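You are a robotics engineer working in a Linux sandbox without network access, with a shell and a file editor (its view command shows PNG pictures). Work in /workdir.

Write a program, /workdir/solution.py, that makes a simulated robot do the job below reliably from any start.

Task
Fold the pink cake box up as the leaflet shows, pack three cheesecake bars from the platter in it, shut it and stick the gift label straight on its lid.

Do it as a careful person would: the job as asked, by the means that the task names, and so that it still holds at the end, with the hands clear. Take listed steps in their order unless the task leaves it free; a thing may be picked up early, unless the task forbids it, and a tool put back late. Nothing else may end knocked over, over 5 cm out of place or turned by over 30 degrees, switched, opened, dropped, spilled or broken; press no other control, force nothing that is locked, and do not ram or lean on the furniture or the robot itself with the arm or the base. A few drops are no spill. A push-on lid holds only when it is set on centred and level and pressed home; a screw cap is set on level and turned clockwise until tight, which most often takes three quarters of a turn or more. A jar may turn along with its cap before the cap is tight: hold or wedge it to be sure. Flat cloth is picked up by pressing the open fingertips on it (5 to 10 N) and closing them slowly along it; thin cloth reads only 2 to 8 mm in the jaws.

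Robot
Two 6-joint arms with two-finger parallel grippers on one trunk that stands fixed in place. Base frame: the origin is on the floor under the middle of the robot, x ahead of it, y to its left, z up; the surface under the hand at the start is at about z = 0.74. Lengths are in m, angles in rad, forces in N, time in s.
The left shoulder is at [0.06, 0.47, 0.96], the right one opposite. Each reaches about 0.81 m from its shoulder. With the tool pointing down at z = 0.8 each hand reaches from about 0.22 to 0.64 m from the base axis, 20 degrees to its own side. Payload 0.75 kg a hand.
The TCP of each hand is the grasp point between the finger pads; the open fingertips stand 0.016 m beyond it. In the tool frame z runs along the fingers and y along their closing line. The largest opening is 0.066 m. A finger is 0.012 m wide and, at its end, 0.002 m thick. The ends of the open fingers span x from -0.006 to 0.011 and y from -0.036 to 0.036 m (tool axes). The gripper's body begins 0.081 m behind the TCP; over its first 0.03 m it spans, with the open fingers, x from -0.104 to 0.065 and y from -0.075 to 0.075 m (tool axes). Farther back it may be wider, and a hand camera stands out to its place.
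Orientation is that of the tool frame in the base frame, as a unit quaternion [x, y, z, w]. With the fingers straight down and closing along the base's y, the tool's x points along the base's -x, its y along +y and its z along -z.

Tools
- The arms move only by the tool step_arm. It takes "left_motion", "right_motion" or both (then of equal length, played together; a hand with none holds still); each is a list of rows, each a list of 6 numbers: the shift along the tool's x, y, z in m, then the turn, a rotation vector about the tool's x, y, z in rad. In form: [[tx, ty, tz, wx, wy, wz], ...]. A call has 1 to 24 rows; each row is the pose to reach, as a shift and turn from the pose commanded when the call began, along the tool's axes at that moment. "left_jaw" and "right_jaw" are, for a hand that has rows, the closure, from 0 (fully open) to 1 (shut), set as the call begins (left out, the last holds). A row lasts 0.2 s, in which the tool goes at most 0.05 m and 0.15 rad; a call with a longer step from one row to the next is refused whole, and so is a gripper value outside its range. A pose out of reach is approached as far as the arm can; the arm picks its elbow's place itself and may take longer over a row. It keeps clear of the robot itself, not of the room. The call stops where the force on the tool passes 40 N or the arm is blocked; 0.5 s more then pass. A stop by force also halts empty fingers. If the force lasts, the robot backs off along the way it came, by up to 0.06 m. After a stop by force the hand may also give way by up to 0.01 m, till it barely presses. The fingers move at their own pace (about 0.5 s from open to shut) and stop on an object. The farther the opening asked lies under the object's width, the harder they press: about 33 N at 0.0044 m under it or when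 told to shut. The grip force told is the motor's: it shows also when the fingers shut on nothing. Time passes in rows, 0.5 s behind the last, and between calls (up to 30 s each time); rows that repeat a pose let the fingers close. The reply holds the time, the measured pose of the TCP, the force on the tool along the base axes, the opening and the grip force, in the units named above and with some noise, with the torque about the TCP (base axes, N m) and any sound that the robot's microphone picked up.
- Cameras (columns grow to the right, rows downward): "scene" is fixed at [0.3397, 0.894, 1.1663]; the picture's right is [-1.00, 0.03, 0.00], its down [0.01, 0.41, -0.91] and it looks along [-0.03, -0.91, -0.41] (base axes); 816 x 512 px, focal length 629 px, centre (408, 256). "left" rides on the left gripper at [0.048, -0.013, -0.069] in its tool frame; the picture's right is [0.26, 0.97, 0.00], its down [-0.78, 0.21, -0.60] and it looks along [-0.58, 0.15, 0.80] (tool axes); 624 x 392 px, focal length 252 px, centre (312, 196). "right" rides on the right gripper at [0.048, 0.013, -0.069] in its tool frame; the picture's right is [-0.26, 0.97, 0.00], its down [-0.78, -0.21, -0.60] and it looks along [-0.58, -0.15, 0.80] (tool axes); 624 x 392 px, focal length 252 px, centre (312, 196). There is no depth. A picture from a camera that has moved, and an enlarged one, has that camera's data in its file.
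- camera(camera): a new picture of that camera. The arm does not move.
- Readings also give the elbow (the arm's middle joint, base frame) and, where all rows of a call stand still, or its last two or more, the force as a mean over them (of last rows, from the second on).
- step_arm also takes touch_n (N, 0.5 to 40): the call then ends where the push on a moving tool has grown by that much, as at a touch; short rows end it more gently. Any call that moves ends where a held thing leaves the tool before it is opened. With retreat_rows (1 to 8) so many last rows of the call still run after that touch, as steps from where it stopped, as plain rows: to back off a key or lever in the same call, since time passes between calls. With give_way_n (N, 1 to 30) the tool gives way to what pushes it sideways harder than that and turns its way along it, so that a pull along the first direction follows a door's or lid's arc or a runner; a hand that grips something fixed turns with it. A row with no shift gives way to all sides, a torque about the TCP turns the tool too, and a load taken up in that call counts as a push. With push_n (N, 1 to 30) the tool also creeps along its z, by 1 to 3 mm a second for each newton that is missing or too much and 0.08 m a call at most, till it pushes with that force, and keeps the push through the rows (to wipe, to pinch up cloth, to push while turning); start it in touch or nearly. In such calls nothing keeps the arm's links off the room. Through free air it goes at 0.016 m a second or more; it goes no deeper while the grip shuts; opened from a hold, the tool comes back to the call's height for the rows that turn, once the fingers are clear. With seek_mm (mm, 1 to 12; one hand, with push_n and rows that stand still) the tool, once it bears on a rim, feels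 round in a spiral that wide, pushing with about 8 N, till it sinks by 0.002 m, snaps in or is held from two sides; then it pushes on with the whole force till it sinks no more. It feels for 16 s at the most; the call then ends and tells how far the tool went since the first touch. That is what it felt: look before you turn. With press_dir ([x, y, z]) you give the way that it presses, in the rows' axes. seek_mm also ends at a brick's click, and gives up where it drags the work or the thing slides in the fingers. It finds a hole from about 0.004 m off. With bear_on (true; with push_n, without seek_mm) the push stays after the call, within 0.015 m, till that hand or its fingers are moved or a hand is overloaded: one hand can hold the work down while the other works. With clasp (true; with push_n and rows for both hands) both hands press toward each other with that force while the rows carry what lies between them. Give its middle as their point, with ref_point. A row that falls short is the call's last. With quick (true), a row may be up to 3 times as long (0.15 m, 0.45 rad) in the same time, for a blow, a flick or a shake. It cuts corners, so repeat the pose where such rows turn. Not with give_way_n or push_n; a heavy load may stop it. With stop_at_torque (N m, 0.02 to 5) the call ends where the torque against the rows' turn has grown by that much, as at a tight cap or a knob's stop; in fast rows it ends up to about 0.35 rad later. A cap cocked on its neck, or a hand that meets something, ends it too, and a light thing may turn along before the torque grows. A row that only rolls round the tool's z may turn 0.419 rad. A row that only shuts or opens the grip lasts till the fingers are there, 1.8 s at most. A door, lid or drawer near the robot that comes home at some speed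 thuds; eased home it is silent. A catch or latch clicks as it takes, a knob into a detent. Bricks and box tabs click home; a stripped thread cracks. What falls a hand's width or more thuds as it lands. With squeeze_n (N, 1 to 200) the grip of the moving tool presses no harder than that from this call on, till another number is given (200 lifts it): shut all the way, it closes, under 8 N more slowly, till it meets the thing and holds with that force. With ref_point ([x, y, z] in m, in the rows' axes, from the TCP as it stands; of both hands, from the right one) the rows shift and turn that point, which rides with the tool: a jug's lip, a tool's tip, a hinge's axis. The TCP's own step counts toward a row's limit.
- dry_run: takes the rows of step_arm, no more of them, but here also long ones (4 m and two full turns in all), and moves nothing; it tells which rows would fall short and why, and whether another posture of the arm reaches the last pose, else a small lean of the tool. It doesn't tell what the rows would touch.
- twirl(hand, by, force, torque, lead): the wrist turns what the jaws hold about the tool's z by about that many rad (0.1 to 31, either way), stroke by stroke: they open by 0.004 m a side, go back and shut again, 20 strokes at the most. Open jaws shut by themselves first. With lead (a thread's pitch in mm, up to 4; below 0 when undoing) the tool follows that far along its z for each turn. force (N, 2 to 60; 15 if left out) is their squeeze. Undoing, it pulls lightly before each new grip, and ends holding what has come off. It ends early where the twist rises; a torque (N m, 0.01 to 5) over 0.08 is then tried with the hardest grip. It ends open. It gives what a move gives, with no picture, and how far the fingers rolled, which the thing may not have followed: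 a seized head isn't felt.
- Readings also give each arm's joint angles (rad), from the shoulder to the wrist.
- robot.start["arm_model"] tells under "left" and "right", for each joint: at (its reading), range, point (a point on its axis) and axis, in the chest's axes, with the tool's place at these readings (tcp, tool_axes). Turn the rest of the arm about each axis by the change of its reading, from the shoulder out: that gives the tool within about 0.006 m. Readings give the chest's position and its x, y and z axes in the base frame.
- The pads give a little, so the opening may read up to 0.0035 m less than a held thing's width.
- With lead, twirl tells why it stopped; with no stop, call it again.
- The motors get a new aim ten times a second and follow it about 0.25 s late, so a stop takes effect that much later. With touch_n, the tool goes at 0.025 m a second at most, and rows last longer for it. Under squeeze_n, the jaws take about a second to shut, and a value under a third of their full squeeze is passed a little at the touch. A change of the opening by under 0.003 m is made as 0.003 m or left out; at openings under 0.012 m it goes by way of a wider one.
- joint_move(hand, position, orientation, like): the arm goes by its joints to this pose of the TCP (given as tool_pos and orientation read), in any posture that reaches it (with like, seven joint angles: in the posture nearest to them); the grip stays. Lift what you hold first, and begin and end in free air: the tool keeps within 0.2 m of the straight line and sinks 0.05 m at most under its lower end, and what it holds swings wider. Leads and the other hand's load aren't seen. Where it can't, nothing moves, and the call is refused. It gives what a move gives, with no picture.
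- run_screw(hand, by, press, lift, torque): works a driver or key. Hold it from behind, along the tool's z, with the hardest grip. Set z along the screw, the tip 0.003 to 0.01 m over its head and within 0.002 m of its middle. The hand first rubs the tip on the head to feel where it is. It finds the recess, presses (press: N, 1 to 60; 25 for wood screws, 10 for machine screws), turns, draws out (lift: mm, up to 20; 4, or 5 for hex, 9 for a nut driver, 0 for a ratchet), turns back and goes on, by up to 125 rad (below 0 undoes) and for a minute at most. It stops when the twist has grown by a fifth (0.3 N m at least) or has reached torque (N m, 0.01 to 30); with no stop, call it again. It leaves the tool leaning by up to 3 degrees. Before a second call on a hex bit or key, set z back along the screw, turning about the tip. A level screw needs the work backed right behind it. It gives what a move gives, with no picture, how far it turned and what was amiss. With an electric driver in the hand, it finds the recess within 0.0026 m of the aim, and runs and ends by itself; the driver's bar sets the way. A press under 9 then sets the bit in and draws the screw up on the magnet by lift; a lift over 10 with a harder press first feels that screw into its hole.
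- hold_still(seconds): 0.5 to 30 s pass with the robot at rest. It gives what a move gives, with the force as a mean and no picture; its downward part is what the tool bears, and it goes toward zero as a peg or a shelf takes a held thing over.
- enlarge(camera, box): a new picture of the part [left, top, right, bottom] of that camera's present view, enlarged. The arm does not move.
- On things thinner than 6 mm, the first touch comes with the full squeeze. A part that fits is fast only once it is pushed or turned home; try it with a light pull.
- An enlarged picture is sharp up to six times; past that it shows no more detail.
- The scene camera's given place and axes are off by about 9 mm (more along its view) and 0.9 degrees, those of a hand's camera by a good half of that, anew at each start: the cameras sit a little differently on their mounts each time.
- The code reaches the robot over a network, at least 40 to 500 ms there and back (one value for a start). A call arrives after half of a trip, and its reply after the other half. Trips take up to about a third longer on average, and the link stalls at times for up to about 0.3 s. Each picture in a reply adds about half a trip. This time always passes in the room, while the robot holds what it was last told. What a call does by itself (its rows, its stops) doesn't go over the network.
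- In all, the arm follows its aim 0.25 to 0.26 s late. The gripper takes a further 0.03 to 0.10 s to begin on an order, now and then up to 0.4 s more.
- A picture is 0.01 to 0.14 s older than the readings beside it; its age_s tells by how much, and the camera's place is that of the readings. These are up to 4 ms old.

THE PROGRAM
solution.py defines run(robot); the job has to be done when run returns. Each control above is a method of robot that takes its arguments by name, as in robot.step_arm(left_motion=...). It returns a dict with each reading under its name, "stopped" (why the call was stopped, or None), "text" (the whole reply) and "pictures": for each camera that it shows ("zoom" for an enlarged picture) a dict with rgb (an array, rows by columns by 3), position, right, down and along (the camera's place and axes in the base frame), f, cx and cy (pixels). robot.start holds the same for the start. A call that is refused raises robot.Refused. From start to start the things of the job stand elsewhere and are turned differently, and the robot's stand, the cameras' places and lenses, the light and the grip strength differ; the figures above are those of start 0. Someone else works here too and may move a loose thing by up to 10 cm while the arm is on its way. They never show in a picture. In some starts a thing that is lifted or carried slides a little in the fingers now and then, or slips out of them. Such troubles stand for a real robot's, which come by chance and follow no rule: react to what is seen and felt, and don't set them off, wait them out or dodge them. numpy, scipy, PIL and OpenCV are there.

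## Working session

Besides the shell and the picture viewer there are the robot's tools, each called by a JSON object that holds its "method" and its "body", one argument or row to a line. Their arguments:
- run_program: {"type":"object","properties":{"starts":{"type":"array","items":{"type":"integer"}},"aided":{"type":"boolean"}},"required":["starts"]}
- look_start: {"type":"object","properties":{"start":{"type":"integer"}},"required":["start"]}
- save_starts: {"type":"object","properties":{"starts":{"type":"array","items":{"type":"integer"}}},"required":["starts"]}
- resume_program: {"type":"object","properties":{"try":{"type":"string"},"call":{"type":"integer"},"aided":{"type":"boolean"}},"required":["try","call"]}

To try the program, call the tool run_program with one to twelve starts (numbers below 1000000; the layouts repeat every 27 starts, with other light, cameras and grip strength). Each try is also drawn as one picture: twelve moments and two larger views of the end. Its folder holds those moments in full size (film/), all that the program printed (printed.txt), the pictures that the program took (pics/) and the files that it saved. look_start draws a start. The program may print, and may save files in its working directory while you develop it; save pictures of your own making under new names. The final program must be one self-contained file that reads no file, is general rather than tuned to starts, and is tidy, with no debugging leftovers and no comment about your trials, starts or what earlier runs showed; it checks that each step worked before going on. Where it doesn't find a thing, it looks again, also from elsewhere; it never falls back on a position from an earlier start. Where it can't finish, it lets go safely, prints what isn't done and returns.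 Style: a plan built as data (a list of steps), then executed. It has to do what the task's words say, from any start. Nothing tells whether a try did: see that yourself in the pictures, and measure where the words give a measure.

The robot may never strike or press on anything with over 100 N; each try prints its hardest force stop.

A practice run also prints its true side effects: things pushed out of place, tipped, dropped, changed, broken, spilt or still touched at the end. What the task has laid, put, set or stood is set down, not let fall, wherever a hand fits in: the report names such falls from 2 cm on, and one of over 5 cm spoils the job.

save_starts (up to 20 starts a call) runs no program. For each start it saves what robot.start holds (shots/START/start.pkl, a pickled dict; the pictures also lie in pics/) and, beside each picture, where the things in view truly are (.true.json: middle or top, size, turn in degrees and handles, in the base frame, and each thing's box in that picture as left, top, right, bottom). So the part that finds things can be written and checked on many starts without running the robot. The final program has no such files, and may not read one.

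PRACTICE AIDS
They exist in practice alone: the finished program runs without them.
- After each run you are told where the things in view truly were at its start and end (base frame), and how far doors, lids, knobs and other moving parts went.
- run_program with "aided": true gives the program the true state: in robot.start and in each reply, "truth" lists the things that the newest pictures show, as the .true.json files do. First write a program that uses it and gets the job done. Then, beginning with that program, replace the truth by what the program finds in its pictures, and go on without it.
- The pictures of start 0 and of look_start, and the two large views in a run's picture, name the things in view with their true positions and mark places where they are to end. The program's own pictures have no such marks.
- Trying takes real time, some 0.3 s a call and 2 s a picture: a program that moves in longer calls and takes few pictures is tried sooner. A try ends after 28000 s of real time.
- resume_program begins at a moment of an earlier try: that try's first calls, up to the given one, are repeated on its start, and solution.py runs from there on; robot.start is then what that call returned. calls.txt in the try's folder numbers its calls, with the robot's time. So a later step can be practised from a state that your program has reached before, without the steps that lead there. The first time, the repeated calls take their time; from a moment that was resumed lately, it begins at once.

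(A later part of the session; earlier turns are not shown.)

{"method": "run_program", "body": {
  "starts": [27,28,30,56,61,64,87,89,90,92,93,94],
  "aided": true
}}

```text
start 27: the program ran to its end; ended at 2114 s after 1245 calls; force stops 0; side effects: none; picture: runs/094_start27/film.png
truly, at the start (base frame, m): pink cake box middle [0.252, -0.017, 0.741], turned -99.0 degrees; cheesecake bar middle [0.346, 0.375, 0.758], turned 53.0 degrees; pink cake box inside top [0.255, -0.018, 0.743], turned -99.0 degrees; cheesecake bar middle [0.282, 0.42, 0.758], turned 57.0 degrees; cheesecake bar middle [0.41, 0.33, 0.758], turned 58.0 degrees; gift label middle [0.427, -0.271, 0.815], turned -99.0 degrees; pink cake box back wall middle [0.339, -0.031, 0.741], turned to -0.0 degrees (shut 90.0, open 0.0); pink cake box lid middle [0.424, -0.044, 0.741], turned to -0.0 degrees (shut 90.0, open 0.0); pink cake box right back ear middle [0.319, -0.144, 0.741], turned to 0.0 degrees (shut 90.0, open 0.0); pink cake box right lid wing middle [0.408, -0.148, 0.741], turned to 0.0 degrees (shut 90.0, open 0.0); pink cake box left back ear middle [0.355, 0.083, 0.741], turned to 0.0 degrees (shut 90.0, open 0.0); pink cake box left lid wing middle [0.44, 0.06, 0.741], turned to 0.0 degrees (shut 90.0, open 0.0); pink cake box right outer wall middle [0.232, -0.14, 0.741], turned to -0.0 degrees (shut 90.0, open 0.0); pink cake box tuck flap middle [0.506, -0.057, 0.741], turned to -0.0 degrees (shut 90.0, open 0.0); pink cake box left outer wall middle [0.271, 0.107, 0.741], turned to -0.0 degrees (shut 90.0, open 0.0); pink cake box right wall top middle [0.227, -0.175, 0.741], turned to 0.0 degrees (shut 90.0, open 0.0)
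truly, at the end (base frame, m): gift label middle [0.413, -0.006, 0.805], turned -89.0 degrees; pink cake box left wall top middle [0.411, 0.105, 0.805], turned to 80.7 degrees (shut 90.0, open 0.0); label feeder middle [0.465, -0.277, 0.777], turned -99.0 degrees; platter middle [0.346, 0.375, 0.743], turned 55.0 degrees; pink cake box left outer wall middle [0.411, 0.108, 0.773], turned to 89.6 degrees (shut 90.0, open 0.0); pink cake box left inner wall middle [0.411, 0.101, 0.775], turned to 98.6 degrees (shut 90.0, open 0.0); pink cake box right wall top middle [0.412, -0.075, 0.805], turned to 88.7 degrees (shut 90.0, open 0.0); pink cake box right outer wall middle [0.412, -0.079, 0.773], turned to 89.6 degrees (shut 90.0, open 0.0); pink cake box right lid wing middle [0.412, -0.067, 0.779], turned to 89.0 degrees (shut 90.0, open 0.0); pink cake box right inner wall middle [0.412, -0.071, 0.774], turned to 90.7 degrees (shut 90.0, open 0.0); pink cake box lid middle [0.412, 0.015, 0.802], turned to 91.3 degrees (shut 90.0, open 0.0); pink cake box front wall middle [0.354, 0.015, 0.773], turned to 89.3 degrees (shut 90.0, open 0.0)
truly, parts that move: pink cake box back wall turns from 90 (shut) to 0 (open) degrees: -0 at the start, -0.8 to 149.1 on the way, 91.1 at the end; pink cake box lid turns from 90 (shut) to 0 (open) degrees: -0 at the start, -10.4 to 91.5 on the way, 91.3 at the end; pink cake box right back ear turns from 90 (shut) to 0 (open) degrees: 0 at the start, -30.6 to 136 on the way, 89.5 at the end; pink cake box right lid wing turns from 90 (shut) to 0 (open) degrees: 0 at the start, 0 to 160.9 on the way, 89 at the end; pink cake box left back ear turns from 90 (shut) to 0 (open) degrees: 0 at the start, -30.7 to 141.4 on the way, 89.5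 at the end; pink cake box left lid wing turns from 90 (shut) to 0 (open) degrees: 0 at the start, -0.5 to 159.3 on the way, 89.1 at the end; pink cake box right outer wall turns from 90 (shut) to 0 (open) degrees: -0 at the start, -0.2 to 90.2 on the way, 89.6 at the end; pink cake box tuck flap turns from 90 (shut) to 0 (open) degrees: -0 at the start, -0 to 133.9 on the way, 88.3 at the end
END step 25 t=2114 real 2713 | F=89 B=91 lid=91 T=88 LFE=90 LBE=90 LW=89 LO=90 LT=81 LI=99 RFE=90 RBE=90 RW=89 RO=90 RT=89 RI=91 | 0.342 0.020 -93 tilt 0

start 28: the program ran to its end; ended at 1503 s after 806 calls; force stops 4, the hardest at 44 N; side effects: none; picture: runs/094_start28/film.png
truly, at the start (base frame, m): pink cake box middle [0.31, 0.004, 0.741], turned -55.0 degrees; cheesecake bar middle [0.54, 0.376, 0.758], turned 85.0 degrees; pink cake box inside top [0.314, 0.006, 0.743], turned -55.0 degrees; cheesecake bar middle [0.462, 0.379, 0.758], turned 89.0 degrees; cheesecake bar middle [0.618, 0.372, 0.758], turned 90.0 degrees; gift label middle [0.458, -0.262, 0.815], turned -83.0 degrees; pink cake box right outer wall middle [0.381, -0.099, 0.741], turned to -0.0 degrees (shut 90.0, open 0.0); pink cake box right wall top middle [0.401, -0.128, 0.741], turned to 0.0 degrees (shut 90.0, open 0.0); pink cake box right front ear middle [0.304, -0.14, 0.741], turned to -0.0 degrees (shut 90.0, open 0.0); pink cake box right back ear middle [0.447, -0.042, 0.741], turned to 0.0 degrees (shut 90.0, open 0.0); pink cake box front wall middle [0.238, -0.046, 0.741], turned to 0.0 degrees (shut 90.0, open 0.0); pink cake box back wall middle [0.383, 0.054, 0.741], turned to -0.0 degrees (shut 90.0, open 0.0); pink cake box right inner wall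 middle [0.42, -0.156, 0.741], turned to 0.0 degrees (shut 90.0, open 0.0); pink cake box right lid wing middle [0.514, 0.017, 0.741], turned to 0.0 degrees (shut 90.0, open 0.0); pink cake box lid middle [0.454, 0.103, 0.741], turned to -0.0 degrees (shut 90.0, open 0.0); pink cake box left outer wall middle [0.239, 0.107, 0.741], turned to -0.0 degrees (shut 90.0, open 0.0)
truly, at the end (base frame, m): pink cake box middle [0.349, -0.001, 0.741], turned -91.0 degrees; cheesecake bar middle [0.54, 0.376, 0.758], turned 85.0 degrees; pink cake box inside top [0.353, -0.001, 0.743], turned -91.0 degrees; cheesecake bar middle [0.462, 0.379, 0.758], turned 89.0 degrees; cheesecake bar middle [0.618, 0.372, 0.758], turned 90.0 degrees; gift label middle [0.458, -0.262, 0.815], turned -83.0 degrees; pink cake box right lid wing middle [0.42, -0.108, 0.859], turned to 0.0 degrees (shut 90.0, open 0.0); pink cake box left lid wing middle [0.425, 0.102, 0.859], turned to 0.0 degrees (shut 90.0, open 0.0); pink cake box right inner wall middle [0.345, -0.193, 0.754], turned to 22.1 degrees (shut 90.0, open 0.0); pink cake box left inner wall middle [0.354, 0.191, 0.751], turned to 17.1 degrees (shut 90.0, open 0.0); pink cake box right wall top middle [0.346, -0.161, 0.742], turned to 0.6 degrees (shut 90.0, open 0.0); pink cake box left wall top middle [0.353, 0.159, 0.742], turned to -0.2 degrees (shut 90.0, open 0.0); pink cake box right front ear middle [0.316, -0.093, 0.772], turned to 83.3 degrees (shut 90.0, open 0.0); pink cake box left front ear middle [0.32, 0.092, 0.772], turned to 84.6 degrees (shut 90.0, open 0.0); pink cake box right back ear middle [0.383, -0.095, 0.775], turned to 82.6 degrees (shut 90.0, open 0.0); pink cake box right outer wall middle [0.347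, -0.126, 0.742], turned to 0.3 degrees (shut 90.0, open 0.0)
truly, parts that move: pink cake box right outer wall turns from 90 (shut) to 0 (open) degrees: -0 at the start, -0.1 to 0.6 on the way, 0.3 at the end; pink cake box right wall top turns from 90 (shut) to 0 (open) degrees: 0 at the start, -0.9 to 1.5 on the way, 0.6 at the end; pink cake box right front ear turns from 90 (shut) to 0 (open) degrees: -0 at the start, -47.2 to 141.3 on the way, 83.3 at the end; pink cake box right back ear turns from 90 (shut) to 0 (open) degrees: 0 at the start, -28.9 to 140.4 on the way, 82.6 at the end; pink cake box front wall turns from 90 (shut) to 0 (open) degrees: 0 at the start, 0 to 153.4 on the way, 90.2 at the end; pink cake box back wall turns from 90 (shut) to 0 (open) degrees: -0 at the start, -0.4 to 148.6 on the way, 82.1 at the end; pink cake box right inner wall turns from 90 (shut) to 0 (open) degrees: 0 at the start, 0 to 47 on the way, 22.1 at the end; pink cake box right lid wing turns from 90 (shut) to 0 (open) degrees: 0 at the start, 0 to 0.1 on the way, 0 at the end
raise the front wall more: a move fell short: stopped in row 2 (left hand): the force on the tool passed its limit at 40 N (the readings are from after the stop); the commanded pose is now the measured one
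raise the left end: a move fell short: stopped in row 2 (left hand): the force on the tool passed its limit at 43 N (the readings are from after the stop); the commanded pose is now the measured one
raise the left end: a move fell short: stopped in row 1 (left hand): the force on the tool passed its limit at 44 N (the readings are from after the stop); the commanded pose is now the measured one
crease the left wall: the left hand has no proper hold: its jaws read 0.0 mm
crease the left wall: a move fell short: stopped in row 12 (right hand): the force on the tool passed its limit at 40 N (the readings are from after the stop); the commanded pose is now the measured one
crease the left wall: the left hand has no proper hold: its jaws read 0.0 mm
crease the left wall: the left hand has no proper hold: its jaws read 0.0 mm
FAILED 11 crease the left wall it did not work in 4 tries
END step 11 t=1503 real 1870 | F=90 B=82 LFE=85 LBE=83 LI=17 RFE=83 RBE=83 RI=22 | 0.349 -0.001 -91 tilt 0

start 30: the program ran to its end; ended at 2203 s after 1177 calls; force stops 0; side effects: none; picture: runs/094_start30/film.png
truly, at the start (base frame, m): pink cake box middle [0.36, -0.051, 0.741], turned -117.0 degrees; cheesecake bar middle [0.347, 0.299, 0.758], turned 162.0 degrees; pink cake box inside top [0.363, -0.052, 0.743], turned -117.0 degrees; cheesecake bar middle [0.4, 0.446, 0.758], turned 163.0 degrees; cheesecake bar middle [0.373, 0.372, 0.758], turned 158.0 degrees; gift label middle [0.426, -0.352, 0.815], turned -114.0 degrees; platter middle [0.373, 0.372, 0.743], turned 160.0 degrees; pink cake box left inner wall middle [0.448, 0.122, 0.741], turned to 0.0 degrees (shut 90.0, open 0.0); pink cake box left wall top middle [0.433, 0.092, 0.741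], turned to 0.0 degrees (shut 90.0, open 0.0); pink cake box left front ear middle [0.335, 0.091, 0.741], turned to -0.0 degrees (shut 90.0, open 0.0); pink cake box front wall middle [0.282, -0.011, 0.741], turned to 0.0 degrees (shut 90.0, open 0.0); pink cake box left outer wall middle [0.417, 0.061, 0.741], turned to -0.0 degrees (shut 90.0, open 0.0); pink cake box right front ear middle [0.23, -0.113, 0.741], turned to -0.0 degrees (shut 90.0, open 0.0); pink cake box right outer wall middle [0.303, -0.162, 0.741], turned to -0.0 degrees (shut 90.0, open 0.0); pink cake box right wall top middle [0.287, -0.193, 0.741], turned to 0.0 degrees (shut 90.0, open 0.0); pink cake box back wall middle [0.438, -0.091, 0.741], turned to -0.0 degrees (shut 90.0, open 0.0)
truly, at the end (base frame, m): gift label middle [0.408, -0.001, 0.804], turned -91.0 degrees; pink cake box left wall top middle [0.408, 0.11, 0.805], turned to 86.4 degrees (shut 90.0, open 0.0); pink cake box right wall top middle [0.402, -0.07, 0.805], turned to 87.1 degrees (shut 90.0, open 0.0); platter middle [0.373, 0.372, 0.743], turned 160.0 degrees; pink cake box left outer wall middle [0.408, 0.114, 0.773], turned to 89.6 degrees (shut 90.0, open 0.0); pink cake box left lid wing middle [0.409, 0.102, 0.779], turned to 89.1 degrees (shut 90.0, open 0.0); pink cake box left inner wall middle [0.408, 0.106, 0.774], turned to 93.0 degrees (shut 90.0, open 0.0); label feeder middle [0.461, -0.367, 0.777], turned -114.0 degrees; pink cake box right outer wall middle [0.402, -0.073, 0.773], turned to 89.6 degrees (shut 90.0, open 0.0); pink cake box right inner wall middle [0.402, -0.066, 0.774], turned to 92.2 degrees (shut 90.0, open 0.0); pink cake box lid middle [0.405, 0.02, 0.802], turned to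 91.3 degrees (shut 90.0, open 0.0); pink cake box front wall middle [0.348, 0.022, 0.773], turned to 89.3 degrees (shut 90.0, open 0.0)
truly, parts that move: pink cake box left inner wall turns from 90 (shut) to 0 (open) degrees: 0 at the start, 0 to 110.5 on the way, 93 at the end; pink cake box left wall top turns from 90 (shut) to 0 (open) degrees: 0 at the start, -4.3 to 87.5 on the way, 86.4 at the end; pink cake box left front ear turns from 90 (shut) to 0 (open) degrees: -0 at the start, -16 to 146.5 on the way, 89.5 at the end; pink cake box front wall turns from 90 (shut) to 0 (open) degrees: 0 at the start, 0 to 149.9 on the way, 89.3 at the end; pink cake box left outer wall turns from 90 (shut) to 0 (open) degrees: -0 at the start, -0.1 to 90.3 on the way, 89.6 at the end; pink cake box right front ear turns from 90 (shut) to 0 (open) degrees: -0 at the start, -33.9 to 147.9 on the way, 89.5 at the end; pink cake box right outer wall turns from 90 (shut) to 0 (open) degrees: -0 at the start, -0.1 to 90.3 on the way, 89.6 at the end; pink cake box right wall top turns from 90 (shut) to 0 (open) degrees: 0 at the start, -2.7 to 88 on the way, 87.1 at the end
END step 25 t=2203 real 2677 | F=89 B=91 lid=91 T=88 LFE=90 LBE=90 LW=89 LO=90 LT=86 LI=93 RFE=90 RBE=90 RW=89 RO=90 RT=87 RI=92 | 0.334 -0.027 -88 tilt 0

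start 56: the program ran to its end; ended at 1634 s after 839 calls; force stops 0; side effects: none; picture: runs/094_start56/film.png
truly, at the start (base frame, m): pink cake box middle [0.498, 0.003, 0.741], turned 109.0 degrees; cheesecake bar middle [0.336, 0.481, 0.758], turned -50.0 degrees; pink cake box inside top [0.494, 0.002, 0.743], turned 109.0 degrees; cheesecake bar middle [0.278, 0.428, 0.758], turned -45.0 degrees; cheesecake bar middle [0.394, 0.533, 0.758], turned -46.0 degrees; gift label middle [0.426, -0.362, 0.815], turned -67.0 degrees; pink cake box right lid wing middle [0.298, 0.044, 0.741], turned to 0.0 degrees (shut 90.0, open 0.0); pink cake box lid middle [0.334, -0.055, 0.741], turned to -0.0 degrees (shut 90.0, open 0.0); pink cake box tuck flap middle [0.256, -0.082, 0.741], turned to -0.0 degrees (shut 90.0, open 0.0); pink cake box right back ear middle [0.378, 0.083, 0.741], turned to 0.0 degrees (shut 90.0, open 0.0); pink cake box back wall middle [0.415, -0.026, 0.741], turned to -0.0 degrees (shut 90.0, open 0.0); pink cake box left lid wing middle [0.368, -0.154, 0.741], turned to 0.0 degrees (shut 90.0, open 0.0); pink cake box right outer wall middle [0.457, 0.121, 0.741], turned to -0.0 degrees (shut 90.0, open 0.0); pink cake box right inner wall middle [0.434, 0.186, 0.741], turned to 0.0 degrees (shut 90.0, open 0.0); platter middle [0.336, 0.481, 0.743], turned -48.0 degrees; pink cake box right wall top middle [0.445, 0.154, 0.741], turned to 0.0 degrees (shut 90.0, open 0.0)
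truly, at the end (base frame, m): pink cake box middle [0.332, 0.003, 0.741], turned -88.0 degrees; cheesecake bar middle [0.336, 0.481, 0.758], turned -50.0 degrees; pink cake box inside top [0.336, 0.003, 0.743], turned -88.0 degrees; cheesecake bar middle [0.278, 0.428, 0.758], turned -45.0 degrees; cheesecake bar middle [0.394, 0.533, 0.758], turned -46.0 degrees; gift label middle [0.426, -0.362, 0.815], turned -67.0 degrees; pink cake box left lid wing middle [0.397, 0.11, 0.859], turned to 0.1 degrees (shut 90.0, open 0.0); pink cake box left wall top middle [0.328, 0.135, 0.794], turned to 41.5 degrees (shut 90.0, open 0.0); pink cake box right lid wing middle [0.403, -0.101, 0.859], turned to 0.0 degrees (shut 90.0, open 0.0); pink cake box left inner wall middle [0.329, 0.105, 0.807], turned to 69.4 degrees (shut 90.0, open 0.0); pink cake box right inner wall middle [0.337, -0.189, 0.754], turned to 22.1 degrees (shut 90.0, open 0.0); pink cake box left outer wall middle [0.329, 0.116, 0.766], turned to 51.4 degrees (shut 90.0, open 0.0); pink cake box left front ear middle [0.298, 0.093, 0.772], turned to 87.7 degrees (shut 90.0, open 0.0); pink cake box right wall top middle [0.336, -0.157, 0.742], turned to 0.6 degrees (shut 90.0, open 0.0); pink cake box right front ear middle [0.303, -0.09, 0.772], turned to 86.4 degrees (shut 90.0, open 0.0); pink cake box left back ear middle [0.364, 0.096, 0.774], turned to 83.2 degrees (shut 90.0, open 0.0)
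truly, parts that move: pink cake box right lid wing turns from 90 (shut) to 0 (open) degrees: 0 at the start, 0 to 0.2 on the way, 0 at the end; pink cake box lid turns from 90 (shut) to 0 (open) degrees: -0 at the start, -10.1 to 0.5 on the way, -0.4 at the end; pink cake box tuck flap turns from 90 (shut) to 0 (open) degrees: -0 at the start, -0 to 0.2 on the way, 0.1 at the end; pink cake box right back ear turns from 90 (shut) to 0 (open) degrees: 0 at the start, -27.8 to 139 on the way, 81.7 at the end; pink cake box back wall turns from 90 (shut) to 0 (open) degrees: -0 at the start, -1.4 to 148.3 on the way, 84.5 at the end; pink cake box left lid wing turns from 90 (shut) to 0 (open) degrees: 0 at the start, 0 to 0.2 on the way, 0.1 at the end; pink cake box right outer wall turns from 90 (shut) to 0 (open) degrees: -0 at the start, -0.2 to 1 on the way, 0.1 at the end; pink cake box right inner wall turns from 90 (shut) to 0 (open) degrees: 0 at the start, 0 to 48.1 on the way, 22.1 at the end
fold the right back ear: the right arm cannot reach [ 0.376 -0.107  0.791]
FAILED 12 latch the left wall it did not work in 4 tries
END step 12 t=1634 real 2086 | F=90 B=84 LFE=88 LBE=83 LO=51 LT=42 LI=69 RFE=86 RBE=82 RI=22 | 0.332 0.003 -88 tilt 0

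start 61: the program ran to its end; ended at 2108 s after 1187 calls; force stops 0; side effects: none; picture: runs/094_start61/film.png
truly, at the start (base frame, m): pink cake box middle [0.34, 0.064, 0.741], turned -84.0 degrees; cheesecake bar middle [0.48, 0.327, 0.758], turned 114.0 degrees; pink cake box inside top [0.344, 0.065, 0.743], turned -84.0 degrees; cheesecake bar middle [0.624, 0.387, 0.758], turned 115.0 degrees; cheesecake bar middle [0.552, 0.357, 0.758], turned 110.0 degrees; gift label middle [0.612, -0.272, 0.815], turned -119.0 degrees; pink cake box right outer wall middle [0.353, -0.06, 0.741], turned to -0.0 degrees (shut 90.0, open 0.0); pink cake box right wall top middle [0.356, -0.095, 0.741], turned to 0.0 degrees (shut 90.0, open 0.0); pink cake box right back ear middle [0.438, -0.041, 0.741], turned to 0.0 degrees (shut 90.0, open 0.0); pink cake box right front ear middle [0.266, -0.059, 0.741], turned to -0.0 degrees (shut 90.0, open 0.0); pink cake box right inner wall middle [0.36, -0.129, 0.741], turned to 0.0 degrees (shut 90.0, open 0.0); pink cake box back wall middle [0.427, 0.074, 0.741], turned to -0.0 degrees (shut 90.0, open 0.0); pink cake box front wall middle [0.252, 0.055, 0.741], turned to -0.0 degrees (shut 90.0, open 0.0); pink cake box right lid wing middle [0.525, -0.022, 0.741], turned to 0.0 degrees (shut 90.0, open 0.0); platter middle [0.552, 0.357, 0.743], turned 112.0 degrees; pink cake box lid middle [0.513, 0.083, 0.741], turned to -0.0 degrees (shut 90.0, open 0.0)
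truly, at the end (base frame, m): gift label middle [0.414, 0.003, 0.804], turned -88.0 degrees; pink cake box left wall top middle [0.411, 0.114, 0.805], turned to 83.8 degrees (shut 90.0, open 0.0); pink cake box left outer wall middle [0.411, 0.118, 0.773], turned to 89.6 degrees (shut 90.0, open 0.0); pink cake box left lid wing middle [0.412, 0.106, 0.779], turned to 89.1 degrees (shut 90.0, open 0.0); pink cake box right wall top middle [0.413, -0.066, 0.805], turned to 86.0 degrees (shut 90.0, open 0.0); pink cake box left inner wall middle [0.411, 0.11, 0.774], turned to 95.5 degrees (shut 90.0, open 0.0); pink cake box right outer wall middle [0.413, -0.07, 0.773], turned to 89.6 degrees (shut 90.0, open 0.0); pink cake box right inner wall middle [0.413, -0.062, 0.774], turned to 93.3 degrees (shut 90.0, open 0.0); pink cake box lid middle [0.412, 0.024, 0.802], turned to 91.3 degrees (shut 90.0, open 0.0); pink cake box front wall middle [0.355, 0.023, 0.773], turned to 89.3 degrees (shut 90.0, open 0.0); platter middle [0.552, 0.357, 0.743], turned 112.0 degrees; label feeder middle [0.645, -0.29, 0.777], turned -118.0 degrees
truly, parts that move: pink cake box right outer wall turns from 90 (shut) to 0 (open) degrees: -0 at the start, -0.2 to 90.1 on the way, 89.6 at the end; pink cake box right wall top turns from 90 (shut) to 0 (open) degrees: 0 at the start, -3.1 to 89.9 on the way, 86 at the end; pink cake box right back ear turns from 90 (shut) to 0 (open) degrees: 0 at the start, -21.6 to 138.4 on the way, 89.5 at the end; pink cake box right front ear turns from 90 (shut) to 0 (open) degrees: -0 at the start, -35.4 to 145.6 on the way, 89.5 at the end; pink cake box right inner wall turns from 90 (shut) to 0 (open) degrees: 0 at the start, 0 to 109.8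 on the way, 93.3 at the end; pink cake box back wall turns from 90 (shut) to 0 (open) degrees: -0 at the start, -1.1 to 145.8 on the way, 91.1 at the end; pink cake box front wall turns from 90 (shut) to 0 (open) degrees: -0 at the start, -0 to 150.3 on the way, 89.3 at the end; pink cake box right lid wing turns from 90 (shut) to 0 (open) degrees: 0 at the start, 0 to 171.6 on the way, 89.1 at the end
END step 25 t=2108 real 2637 | F=89 B=91 lid=91 T=88 LFE=90 LBE=90 LW=89 LO=90 LT=84 LI=96 RFE=90 RBE=90 RW=89 RO=90 RT=86 RI=93 | 0.351 0.008 -91 tilt 0

start 64: the program ran to its end; ended at 2231 s after 1215 calls; force stops 0; side effects: none; picture: runs/094_start64/film.png
truly, at the start (base frame, m): pink cake box middle [0.451, -0.049, 0.741], turned 138.0 degrees; cheesecake bar middle [0.457, 0.436, 0.758], turned 138.0 degrees; pink cake box inside top [0.448, -0.052, 0.743], turned 138.0 degrees; cheesecake bar middle [0.347, 0.326, 0.758], turned 137.0 degrees; cheesecake bar middle [0.402, 0.381, 0.758], turned 133.0 degrees; gift label middle [0.288, -0.389, 0.815], turned -75.0 degrees; platter middle [0.402, 0.381, 0.743], turned 135.0 degrees; pink cake box right inner wall middle [0.306, 0.081, 0.741], turned to 0.0 degrees (shut 90.0, open 0.0); pink cake box right front ear middle [0.423, 0.092, 0.741], turned to -0.0 degrees (shut 90.0, open 0.0); pink cake box right back ear middle [0.307, -0.037, 0.741], turned to 0.0 degrees (shut 90.0, open 0.0); pink cake box right wall top middle [0.332, 0.058, 0.741], turned to 0.0 degrees (shut 90.0, open 0.0); pink cake box right lid wing middle [0.255, -0.109, 0.741], turned to 0.0 degrees (shut 90.0, open 0.0); pink cake box right outer wall middle [0.358, 0.035, 0.741], turned to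 -0.0 degrees (shut 90.0, open 0.0); pink cake box back wall middle [0.392, -0.115, 0.741], turned to -0.0 degrees (shut 90.0, open 0.0); pink cake box lid middle [0.334, -0.179, 0.741], turned to -0.0 degrees (shut 90.0, open 0.0); pink cake box front wall middle [0.509, 0.016, 0.741], turned to 0.0 degrees (shut 90.0, open 0.0)
truly, at the end (base frame, m): gift label middle [0.406, 0.006, 0.804], turned -88.0 degrees; label feeder middle [0.325, -0.379, 0.777], turned -75.0 degrees; pink cake box left wall top middle [0.406, 0.113, 0.805], turned to 89.1 degrees (shut 90.0, open 0.0); pink cake box left outer wall middle [0.406, 0.116, 0.773], turned to 89.6 degrees (shut 90.0, open 0.0); pink cake box left lid wing middle [0.407, 0.105, 0.779], turned to 89.0 degrees (shut 90.0, open 0.0); pink cake box left inner wall middle [0.406, 0.109, 0.774], turned to 90.3 degrees (shut 90.0, open 0.0); pink cake box right wall top middle [0.406, -0.067, 0.804], turned to 91.8 degrees (shut 90.0, open 0.0); platter middle [0.402, 0.381, 0.743], turned 135.0 degrees; pink cake box right outer wall middle [0.406, -0.071, 0.773], turned to 89.6 degrees (shut 90.0, open 0.0); pink cake box right lid wing middle [0.407, -0.06, 0.779], turned to 89.0 degrees (shut 90.0, open 0.0); pink cake box right inner wall middle [0.406, -0.064, 0.773], turned to 87.5 degrees (shut 90.0, open 0.0); pink cake box lid middle [0.406, 0.023, 0.802], turned to 91.2 degrees (shut 90.0, open 0.0); pink cake box front wall middle [0.349, 0.023, 0.773], turned to 89.2 degrees (shut 90.0, open 0.0); pink cake box back wall middle [0.462, 0.023, 0.773], turned to 91.2 degrees (shut 90.0, open 0.0)
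truly, parts that move: pink cake box right inner wall turns from 90 (shut) to 0 (open) degrees: 0 at the start, 0 to 110.9 on the way, 87.5 at the end; pink cake box right front ear turns from 90 (shut) to 0 (open) degrees: -0 at the start, -28.4 to 144.2 on the way, 89.5 at the end; pink cake box right back ear turns from 90 (shut) to 0 (open) degrees: 0 at the start, -22.4 to 139.8 on the way, 89.5 at the end; pink cake box right wall top turns from 90 (shut) to 0 (open) degrees: 0 at the start, -3.4 to 93.7 on the way, 91.8 at the end; pink cake box right lid wing turns from 90 (shut) to 0 (open) degrees: 0 at the start, 0 to 163.2 on the way, 89 at the end; pink cake box right outer wall turns from 90 (shut) to 0 (open) degrees: -0 at the start, -0.1 to 90.4 on the way, 89.6 at the end; pink cake box back wall turns from 90 (shut) to 0 (open) degrees: -0 at the start, -0.4 to 146.1 on the way, 91.2 at the end; pink cake box lid turns from 90 (shut) to 0 (open) degrees: -0 at the start, -10.2 to 91.5 on the way, 91.2 at the end
END step 25 t=2231 real 2826 | F=89 B=91 lid=91 T=88 LFE=90 LBE=90 LW=89 LO=90 LT=89 LI=90 RFE=90 RBE=90 RW=89 RO=90 RT=92 RI=88 | 0.356 -0.016 -91 tilt 0

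start 87: the program ran to its end; ended at 1845 s after 1145 calls; force stops 0; side effects: none; picture: runs/094_start87/film.png
truly, at the start (base frame, m): pink cake box middle [0.353, 0.017, 0.741], turned -44.0 degrees; cheesecake bar middle [0.64, 0.398, 0.758], turned -65.0 degrees; pink cake box inside top [0.356, 0.02, 0.743], turned -44.0 degrees; cheesecake bar middle [0.568, 0.367, 0.758], turned -69.0 degrees; cheesecake bar middle [0.496, 0.337, 0.758], turned -64.0 degrees; gift label middle [0.418, -0.374, 0.815], turned -85.0 degrees; pink cake box front wall middle [0.292, -0.046, 0.741], turned to 0.0 degrees (shut 90.0, open 0.0); pink cake box right front ear middle [0.376, -0.126, 0.741], turned to -0.0 degrees (shut 90.0, open 0.0); pink cake box right outer wall middle [0.443, -0.07, 0.741], turned to -0.0 degrees (shut 90.0, open 0.0); pink cake box right wall top middle [0.468, -0.094, 0.741], turned to 0.0 degrees (shut 90.0, open 0.0); pink cake box right inner wall middle [0.493, -0.118, 0.741], turned to 0.0 degrees (shut 90.0, open 0.0); pink cake box left lid wing middle [0.399, 0.215, 0.741], turned to 0.0 degrees (shut 90.0, open 0.0); pink cake box back wall middle [0.414, 0.08, 0.741], turned to -0.0 degrees (shut 90.0, open 0.0); pink cake box left back ear middle [0.331, 0.159, 0.741], turned to 0.0 degrees (shut 90.0, open 0.0); pink cake box right back ear middle [0.496, -0.001, 0.741], turned to 0.0 degrees (shut 90.0, open 0.0); pink cake box left front ear middle [0.21, 0.034, 0.741], turned to -0.0 degrees (shut 90.0, open 0.0)
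truly, at the end (base frame, m): gift label middle [0.405, 0.007, 0.804], turned -90.0 degrees; pink cake box left wall top middle [0.41, 0.113, 0.805], turned to 89.1 degrees (shut 90.0, open 0.0); pink cake box left outer wall middle [0.41, 0.117, 0.773], turned to 89.6 degrees (shut 90.0, open 0.0); pink cake box left lid wing middle [0.411, 0.105, 0.779], turned to 89.0 degrees (shut 90.0, open 0.0); pink cake box left inner wall middle [0.41, 0.109, 0.774], turned to 90.3 degrees (shut 90.0, open 0.0); pink cake box right wall top middle [0.406, -0.067, 0.805], turned to 85.9 degrees (shut 90.0, open 0.0); label feeder middle [0.456, -0.371, 0.777], turned -85.0 degrees; pink cake box right outer wall middle [0.406, -0.07, 0.773], turned to 89.6 degrees (shut 90.0, open 0.0); pink cake box right inner wall middle [0.406, -0.063, 0.774], turned to 93.4 degrees (shut 90.0, open 0.0); pink cake box lid middle [0.409, 0.023, 0.802], turned to 91.3 degrees (shut 90.0, open 0.0); pink cake box front wall middle [0.351, 0.024, 0.773], turned to 89.3 degrees (shut 90.0, open 0.0); pink cake box back wall middle [0.464, 0.022, 0.773], turned to 91.0 degrees (shut 90.0, open 0.0); platter middle [0.568, 0.367, 0.743], turned -67.0 degrees
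truly, parts that move: pink cake box front wall turns from 90 (shut) to 0 (open) degrees: 0 at the start, 0 to 149.5 on the way, 89.3 at the end; pink cake box right front ear turns from 90 (shut) to 0 (open) degrees: -0 at the start, -32.1 to 148.2 on the way, 89.5 at the end; pink cake box right outer wall turns from 90 (shut) to 0 (open) degrees: -0 at the start, -0.1 to 90 on the way, 89.6 at the end; pink cake box right wall top turns from 90 (shut) to 0 (open) degrees: 0 at the start, -4.3 to 86.6 on the way, 85.9 at the end; pink cake box right inner wall turns from 90 (shut) to 0 (open) degrees: 0 at the start, 0 to 111.2 on the way, 93.4 at the end; pink cake box left lid wing turns from 90 (shut) to 0 (open) degrees: 0 at the start, 0 to 165.1 on the way, 89 at the end; pink cake box back wall turns from 90 (shut) to 0 (open) degrees: -0 at the start, -0.4 to 148.1 on the way, 91 at the end; pink cake box left back ear turns from 90 (shut) to 0 (open) degrees: 0 at the start, -27.8 to 140.9 on the way, 89.5 at the end
stick the label on: the label is not over the lid
END step 25 t=1845 real 2455 | F=89 B=91 lid=91 T=88 LFE=90 LBE=90 LW=89 LO=90 LT=89 LI=90 RFE=90 RBE=90 RW=89 RO=90 RT=86 RI=93 | 0.336 0.000 -90 tilt 0

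start 89: the program ran to its end; ended at 1829 s after 1130 calls; force stops 0; side effects: none; picture: runs/094_start89/film.png
truly, at the start (base frame, m): pink cake box middle [0.379, -0.01, 0.741], turned -59.0 degrees; cheesecake bar middle [0.658, 0.396, 0.758], turned 117.0 degrees; pink cake box inside top [0.382, -0.008, 0.743], turned -59.0 degrees; cheesecake bar middle [0.516, 0.331, 0.758], turned 116.0 degrees; cheesecake bar middle [0.587, 0.364, 0.758], turned 112.0 degrees; gift label middle [0.535, -0.344, 0.815], turned -87.0 degrees; pink cake box front wall middle [0.304, -0.056, 0.741], turned to 0.0 degrees (shut 90.0, open 0.0); pink cake box right front ear middle [0.365, -0.153, 0.741], turned to -0.0 degrees (shut 90.0, open 0.0); pink cake box right outer wall middle [0.444, -0.117, 0.741], turned to -0.0 degrees (shut 90.0, open 0.0); pink cake box right wall top middle [0.462, -0.147, 0.741], turned to 0.0 degrees (shut 90.0, open 0.0); pink cake box back wall middle [0.454, 0.036, 0.741], turned to -0.0 degrees (shut 90.0, open 0.0); pink cake box left front ear middle [0.245, 0.043, 0.741], turned to -0.0 degrees (shut 90.0, open 0.0); pink cake box left back ear middle [0.393, 0.133, 0.741], turned to 0.0 degrees (shut 90.0, open 0.0); pink cake box left inner wall middle [0.278, 0.156, 0.741], turned to 0.0 degrees (shut 90.0, open 0.0); pink cake box left wall top middle [0.296, 0.127, 0.741], turned to 0.0 degrees (shut 90.0, open 0.0); pink cake box left outer wall middle [0.314, 0.097, 0.741], turned to -0.0 degrees (shut 90.0, open 0.0)
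truly, at the end (base frame, m): gift label middle [0.414, -0.002, 0.804], turned -91.0 degrees; pink cake box left wall top middle [0.41, 0.112, 0.805], turned to 89.7 degrees (shut 90.0, open 0.0); pink cake box left outer wall middle [0.41, 0.115, 0.773], turned to 89.6 degrees (shut 90.0, open 0.0); pink cake box left lid wing middle [0.411, 0.104, 0.779], turned to 89.1 degrees (shut 90.0, open 0.0); pink cake box right wall top middle [0.407, -0.068, 0.805], turned to 85.3 degrees (shut 90.0, open 0.0); pink cake box left inner wall middle [0.41, 0.108, 0.774], turned to 89.7 degrees (shut 90.0, open 0.0); pink cake box right outer wall middle [0.407, -0.072, 0.773], turned to 89.6 degrees (shut 90.0, open 0.0); pink cake box right inner wall middle [0.407, -0.064, 0.774], turned to 94.0 degrees (shut 90.0, open 0.0); pink cake box lid middle [0.409, 0.022, 0.802], turned to 91.2 degrees (shut 90.0, open 0.0); pink cake box front wall middle [0.351, 0.023, 0.773], turned to 89.2 degrees (shut 90.0, open 0.0); pink cake box back wall middle [0.464, 0.021, 0.773], turned to 91.2 degrees (shut 90.0, open 0.0); label feeder middle [0.573, -0.342, 0.777], turned -87.0 degrees; platter middle [0.587, 0.364, 0.743], turned 114.0 degrees
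truly, parts that move: pink cake box front wall turns from 90 (shut) to 0 (open) degrees: 0 at the start, 0 to 151.8 on the way, 89.2 at the end; pink cake box right front ear turns from 90 (shut) to 0 (open) degrees: -0 at the start, -41.6 to 144.8 on the way, 89.5 at the end; pink cake box right outer wall turns from 90 (shut) to 0 (open) degrees: -0 at the start, -0.2 to 90.4 on the way, 89.6 at the end; pink cake box right wall top turns from 90 (shut) to 0 (open) degrees: 0 at the start, -3.5 to 87.2 on the way, 85.3 at the end; pink cake box back wall turns from 90 (shut) to 0 (open) degrees: -0 at the start, -2.3 to 145.7 on the way, 91.2 at the end; pink cake box left front ear turns from 90 (shut) to 0 (open) degrees: -0 at the start, -41.6 to 147.3 on the way, 89.5 at the end; pink cake box left back ear turns from 90 (shut) to 0 (open) degrees: 0 at the start, -21.7 to 141.6 on the way, 89.5 at the end; pink cake box left inner wall turns from 90 (shut) to 0 (open) degrees: 0 at the start, 0 to 110.6 on the way, 89.7 at the end
END step 25 t=1829 real 2421 | F=89 B=91 lid=91 T=88 LFE=90 LBE=90 LW=89 LO=90 LT=90 LI=90 RFE=90 RBE=90 RW=89 RO=90 RT=85 RI=94 | 0.352 0.000 -87 tilt 0

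start 90: the program ran to its end; ended at 2126 s after 1139 calls; force stops 0; side effects: none; picture: runs/094_start90/film.png
truly, at the start (base frame, m): pink cake box middle [0.336, 0.188, 0.741], turned -120.0 degrees; cheesecake bar middle [0.443, 0.608, 0.758], turned 154.0 degrees; pink cake box inside top [0.339, 0.186, 0.743], turned -120.0 degrees; cheesecake bar middle [0.368, 0.471, 0.758], turned 153.0 degrees; cheesecake bar middle [0.406, 0.54, 0.758], turned 149.0 degrees; gift label middle [0.431, -0.289, 0.815], turned -83.0 degrees; pink cake box right wall top middle [0.255, 0.05, 0.741], turned to 0.0 degrees (shut 90.0, open 0.0); pink cake box right inner wall middle [0.238, 0.02, 0.741], turned to 0.0 degrees (shut 90.0, open 0.0); pink cake box right back ear middle [0.352, 0.045, 0.741], turned to 0.0 degrees (shut 90.0, open 0.0); pink cake box right outer wall middle [0.273, 0.08, 0.741], turned to -0.0 degrees (shut 90.0, open 0.0); pink cake box right lid wing middle [0.433, 0.008, 0.741], turned to 0.0 degrees (shut 90.0, open 0.0); pink cake box right front ear middle [0.203, 0.132, 0.741], turned to -0.0 degrees (shut 90.0, open 0.0); pink cake box back wall middle [0.412, 0.143, 0.741], turned to -0.0 degrees (shut 90.0, open 0.0); pink cake box left inner wall middle [0.434, 0.355, 0.741], turned to 0.0 degrees (shut 90.0, open 0.0); platter middle [0.406, 0.54, 0.743], turned 151.0 degrees; pink cake box left wall top middle [0.417, 0.326, 0.741], turned to 0.0 degrees (shut 90.0, open 0.0)
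truly, at the end (base frame, m): pink cake box middle [0.411, 0.025, 0.741], turned -90.0 degrees; gift label middle [0.412, 0.008, 0.805], turned -90.0 degrees; pink cake box left wall top middle [0.411, 0.115, 0.805], turned to 86.5 degrees (shut 90.0, open 0.0); label feeder middle [0.468, -0.284, 0.777], turned -83.0 degrees; pink cake box left outer wall middle [0.411, 0.118, 0.773], turned to 89.6 degrees (shut 90.0, open 0.0); pink cake box right wall top middle [0.411, -0.065, 0.805], turned to 86.2 degrees (shut 90.0, open 0.0); pink cake box left lid wing middle [0.412, 0.107, 0.779], turned to 89.1 degrees (shut 90.0, open 0.0); pink cake box left inner wall middle [0.411, 0.111, 0.774], turned to 92.8 degrees (shut 90.0, open 0.0); pink cake box right outer wall middle [0.411, -0.069, 0.773], turned to 89.6 degrees (shut 90.0, open 0.0); pink cake box right inner wall middle [0.411, -0.062, 0.774], turned to 93.2 degrees (shut 90.0, open 0.0); pink cake box lid middle [0.411, 0.025, 0.802], turned to 91.2 degrees (shut 90.0, open 0.0); pink cake box front wall middle [0.354, 0.025, 0.773], turned to 89.3 degrees (shut 90.0, open 0.0); platter middle [0.406, 0.54, 0.743], turned 151.0 degrees
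truly, parts that move: pink cake box right wall top turns from 90 (shut) to 0 (open) degrees: 0 at the start, -3.4 to 87 on the way, 86.2 at the end; pink cake box right inner wall turns from 90 (shut) to 0 (open) degrees: 0 at the start, 0 to 109.8 on the way, 93.2 at the end; pink cake box right back ear turns from 90 (shut) to 0 (open) degrees: 0 at the start, -37.5 to 136.2 on the way, 89.5 at the end; pink cake box right outer wall turns from 90 (shut) to 0 (open) degrees: -0 at the start, -0.2 to 90.3 on the way, 89.6 at the end; pink cake box right lid wing turns from 90 (shut) to 0 (open) degrees: 0 at the start, -0.2 to 160.6 on the way, 89.1 at the end; pink cake box right front ear turns from 90 (shut) to 0 (open) degrees: -0 at the start, -36.5 to 147.3 on the way, 89.5 at the end; pink cake box back wall turns from 90 (shut) to 0 (open) degrees: -0 at the start, -0.4 to 150.9 on the way, 91.1 at the end; pink cake box left inner wall turns from 90 (shut) to 0 (open) degrees: 0 at the start, 0 to 110.4 on the way, 92.8 at the end
END step 25 t=2125 real 2692 | F=89 B=91 lid=91 T=88 LFE=90 LBE=90 LW=89 LO=90 LT=86 LI=93 RFE=90 RBE=90 RW=89 RO=90 RT=86 RI=93 | 0.411 0.025 -90 tilt 0

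start 92: the program ran to its end; ended at 1953 s after 1188 calls; force stops 0; side effects: none; picture: runs/094_start92/film.png
truly, at the start (base frame, m): pink cake box middle [0.348, -0.013, 0.741], turned -92.0 degrees; cheesecake bar middle [0.357, 0.469, 0.758], turned 18.0 degrees; pink cake box inside top [0.352, -0.013, 0.743], turned -92.0 degrees; cheesecake bar middle [0.401, 0.319, 0.758], turned 19.0 degrees; cheesecake bar middle [0.379, 0.394, 0.758], turned 14.0 degrees; gift label middle [0.408, -0.407, 0.815], turned -116.0 degrees; pink cake box right outer wall middle [0.344, -0.138, 0.741], turned to -0.0 degrees (shut 90.0, open 0.0); pink cake box right wall top middle [0.343, -0.173, 0.741], turned to 0.0 degrees (shut 90.0, open 0.0); pink cake box right back ear middle [0.431, -0.131, 0.741], turned to 0.0 degrees (shut 90.0, open 0.0); pink cake box right front ear middle [0.258, -0.125, 0.741], turned to -0.0 degrees (shut 90.0, open 0.0); pink cake box back wall middle [0.436, -0.016, 0.741], turned to -0.0 degrees (shut 90.0, open 0.0); pink cake box front wall middle [0.26, -0.01, 0.741], turned to 0.0 degrees (shut 90.0, open 0.0); pink cake box right inner wall middle [0.342, -0.207, 0.741], turned to 0.0 degrees (shut 90.0, open 0.0); pink cake box right lid wing middle [0.519, -0.124, 0.741], turned to 0.0 degrees (shut 90.0, open 0.0); pink cake box lid middle [0.522, -0.019, 0.741], turned to -0.0 degrees (shut 90.0, open 0.0); platter middle [0.379, 0.394, 0.743], turned 16.0 degrees
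truly, at the end (base frame, m): pink cake box middle [0.284, -0.032, 0.741], turned -113.0 degrees; cheesecake bar middle [0.309, 0.016, 0.755], turned -31.0 degrees; pink cake box inside top [0.287, -0.033, 0.743], turned -113.0 degrees; cheesecake bar middle [0.27, -0.076, 0.755], turned -14.0 degrees; cheesecake bar middle [0.289, -0.032, 0.755], turned -23.0 degrees; gift label middle [0.408, -0.407, 0.815], turned -116.0 degrees; pink cake box right lid wing middle [0.276, -0.122, 0.857], turned to 78.7 degrees (shut 90.0, open 0.0); pink cake box tuck flap middle [0.299, -0.038, 0.92], turned to 69.0 degrees (shut 90.0, open 0.0); pink cake box right wall top middle [0.249, -0.115, 0.805], turned to 85.4 degrees (shut 90.0, open 0.0); pink cake box lid middle [0.33, -0.051, 0.859], turned to 7.1 degrees (shut 90.0, open 0.0); pink cake box right outer wall middle [0.248, -0.118, 0.773], turned to 89.6 degrees (shut 90.0, open 0.0); pink cake box right inner wall middle [0.25, -0.112, 0.774], turned to 93.9 degrees (shut 90.0, open 0.0); pink cake box left lid wing middle [0.343, 0.038, 0.857], turned to 76.6 degrees (shut 90.0, open 0.0); pink cake box left wall top middle [0.318, 0.051, 0.804], turned to 93.1 degrees (shut 90.0, open 0.0); platter middle [0.379, 0.394, 0.743], turned 16.0 degrees; pink cake box back wall middle [0.336, -0.054, 0.773], turned to 89.7 degrees (shut 90.0, open 0.0)
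truly, parts that move: pink cake box right outer wall turns from 90 (shut) to 0 (open) degrees: -0 at the start, -0.2 to 90 on the way, 89.6 at the end; pink cake box right wall top turns from 90 (shut) to 0 (open) degrees: 0 at the start, -4.8 to 86.8 on the way, 85.4 at the end; pink cake box right back ear turns from 90 (shut) to 0 (open) degrees: 0 at the start, -27.8 to 139.5 on the way, 89.5 at the end; pink cake box right front ear turns from 90 (shut) to 0 (open) degrees: -0 at the start, -30.5 to 142.1 on the way, 89.5 at the end; pink cake box back wall turns from 90 (shut) to 0 (open) degrees: -0 at the start, -0.7 to 148.3 on the way, 89.7 at the end; pink cake box front wall turns from 90 (shut) to 0 (open) degrees: 0 at the start, 0 to 149.1 on the way, 89.6 at the end; pink cake box right inner wall turns from 90 (shut) to 0 (open) degrees: 0 at the start, 0 to 110.5 on the way, 93.9 at the end; pink cake box right lid wing turns from 90 (shut) to 0 (open) degrees: 0 at the start, 0 to 158.4 on the way, 78.7 at the end
shut the lid: a move fell short: out of reach
shut the lid: a move fell short: out of reach
shut the lid: a move fell short: out of reach
FAILED 23 shut the lid it did not work in 4 tries
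END step 23 t=1953 real 2566 | F=90 B=90 lid=7 T=69 LFE=90 LBE=90 LW=77 LO=90 LT=93 LI=86 RFE=90 RBE=90 RW=79 RO=90 RT=85 RI=94 | 0.284 -0.032 -113 tilt 0

start 93: the program ran to its end; ended at 1755 s after 842 calls; force stops 0; side effects: none; picture: runs/094_start93/film.png
truly, at the start (base frame, m): pink cake box middle [0.359, 0.03, 0.741], turned -119.0 degrees; cheesecake bar middle [0.355, 0.311, 0.758], turned 13.0 degrees; pink cake box inside top [0.362, 0.028, 0.743], turned -119.0 degrees; cheesecake bar middle [0.341, 0.388, 0.758], turned 8.0 degrees; cheesecake bar middle [0.327, 0.465, 0.758], turned 12.0 degrees; gift label middle [0.554, -0.308, 0.815], turned -93.0 degrees; platter middle [0.341, 0.388, 0.743], turned 10.0 degrees; pink cake box left front ear middle [0.338, 0.172, 0.741], turned to -0.0 degrees (shut 90.0, open 0.0); pink cake box right outer wall middle [0.299, -0.08, 0.741], turned to -0.0 degrees (shut 90.0, open 0.0); pink cake box left inner wall middle [0.452, 0.2, 0.741], turned to 0.0 degrees (shut 90.0, open 0.0); pink cake box right front ear middle [0.228, -0.03, 0.741], turned to -0.0 degrees (shut 90.0, open 0.0); pink cake box left wall top middle [0.436, 0.17, 0.741], turned to 0.0 degrees (shut 90.0, open 0.0); pink cake box right wall top middle [0.282, -0.111, 0.741], turned to 0.0 degrees (shut 90.0, open 0.0); pink cake box front wall middle [0.282, 0.072, 0.741], turned to 0.0 degrees (shut 90.0, open 0.0); pink cake box left outer wall middle [0.419, 0.139, 0.741], turned to -0.0 degrees (shut 90.0, open 0.0); pink cake box right inner wall middle [0.265, -0.141, 0.741], turned to 0.0 degrees (shut 90.0, open 0.0)
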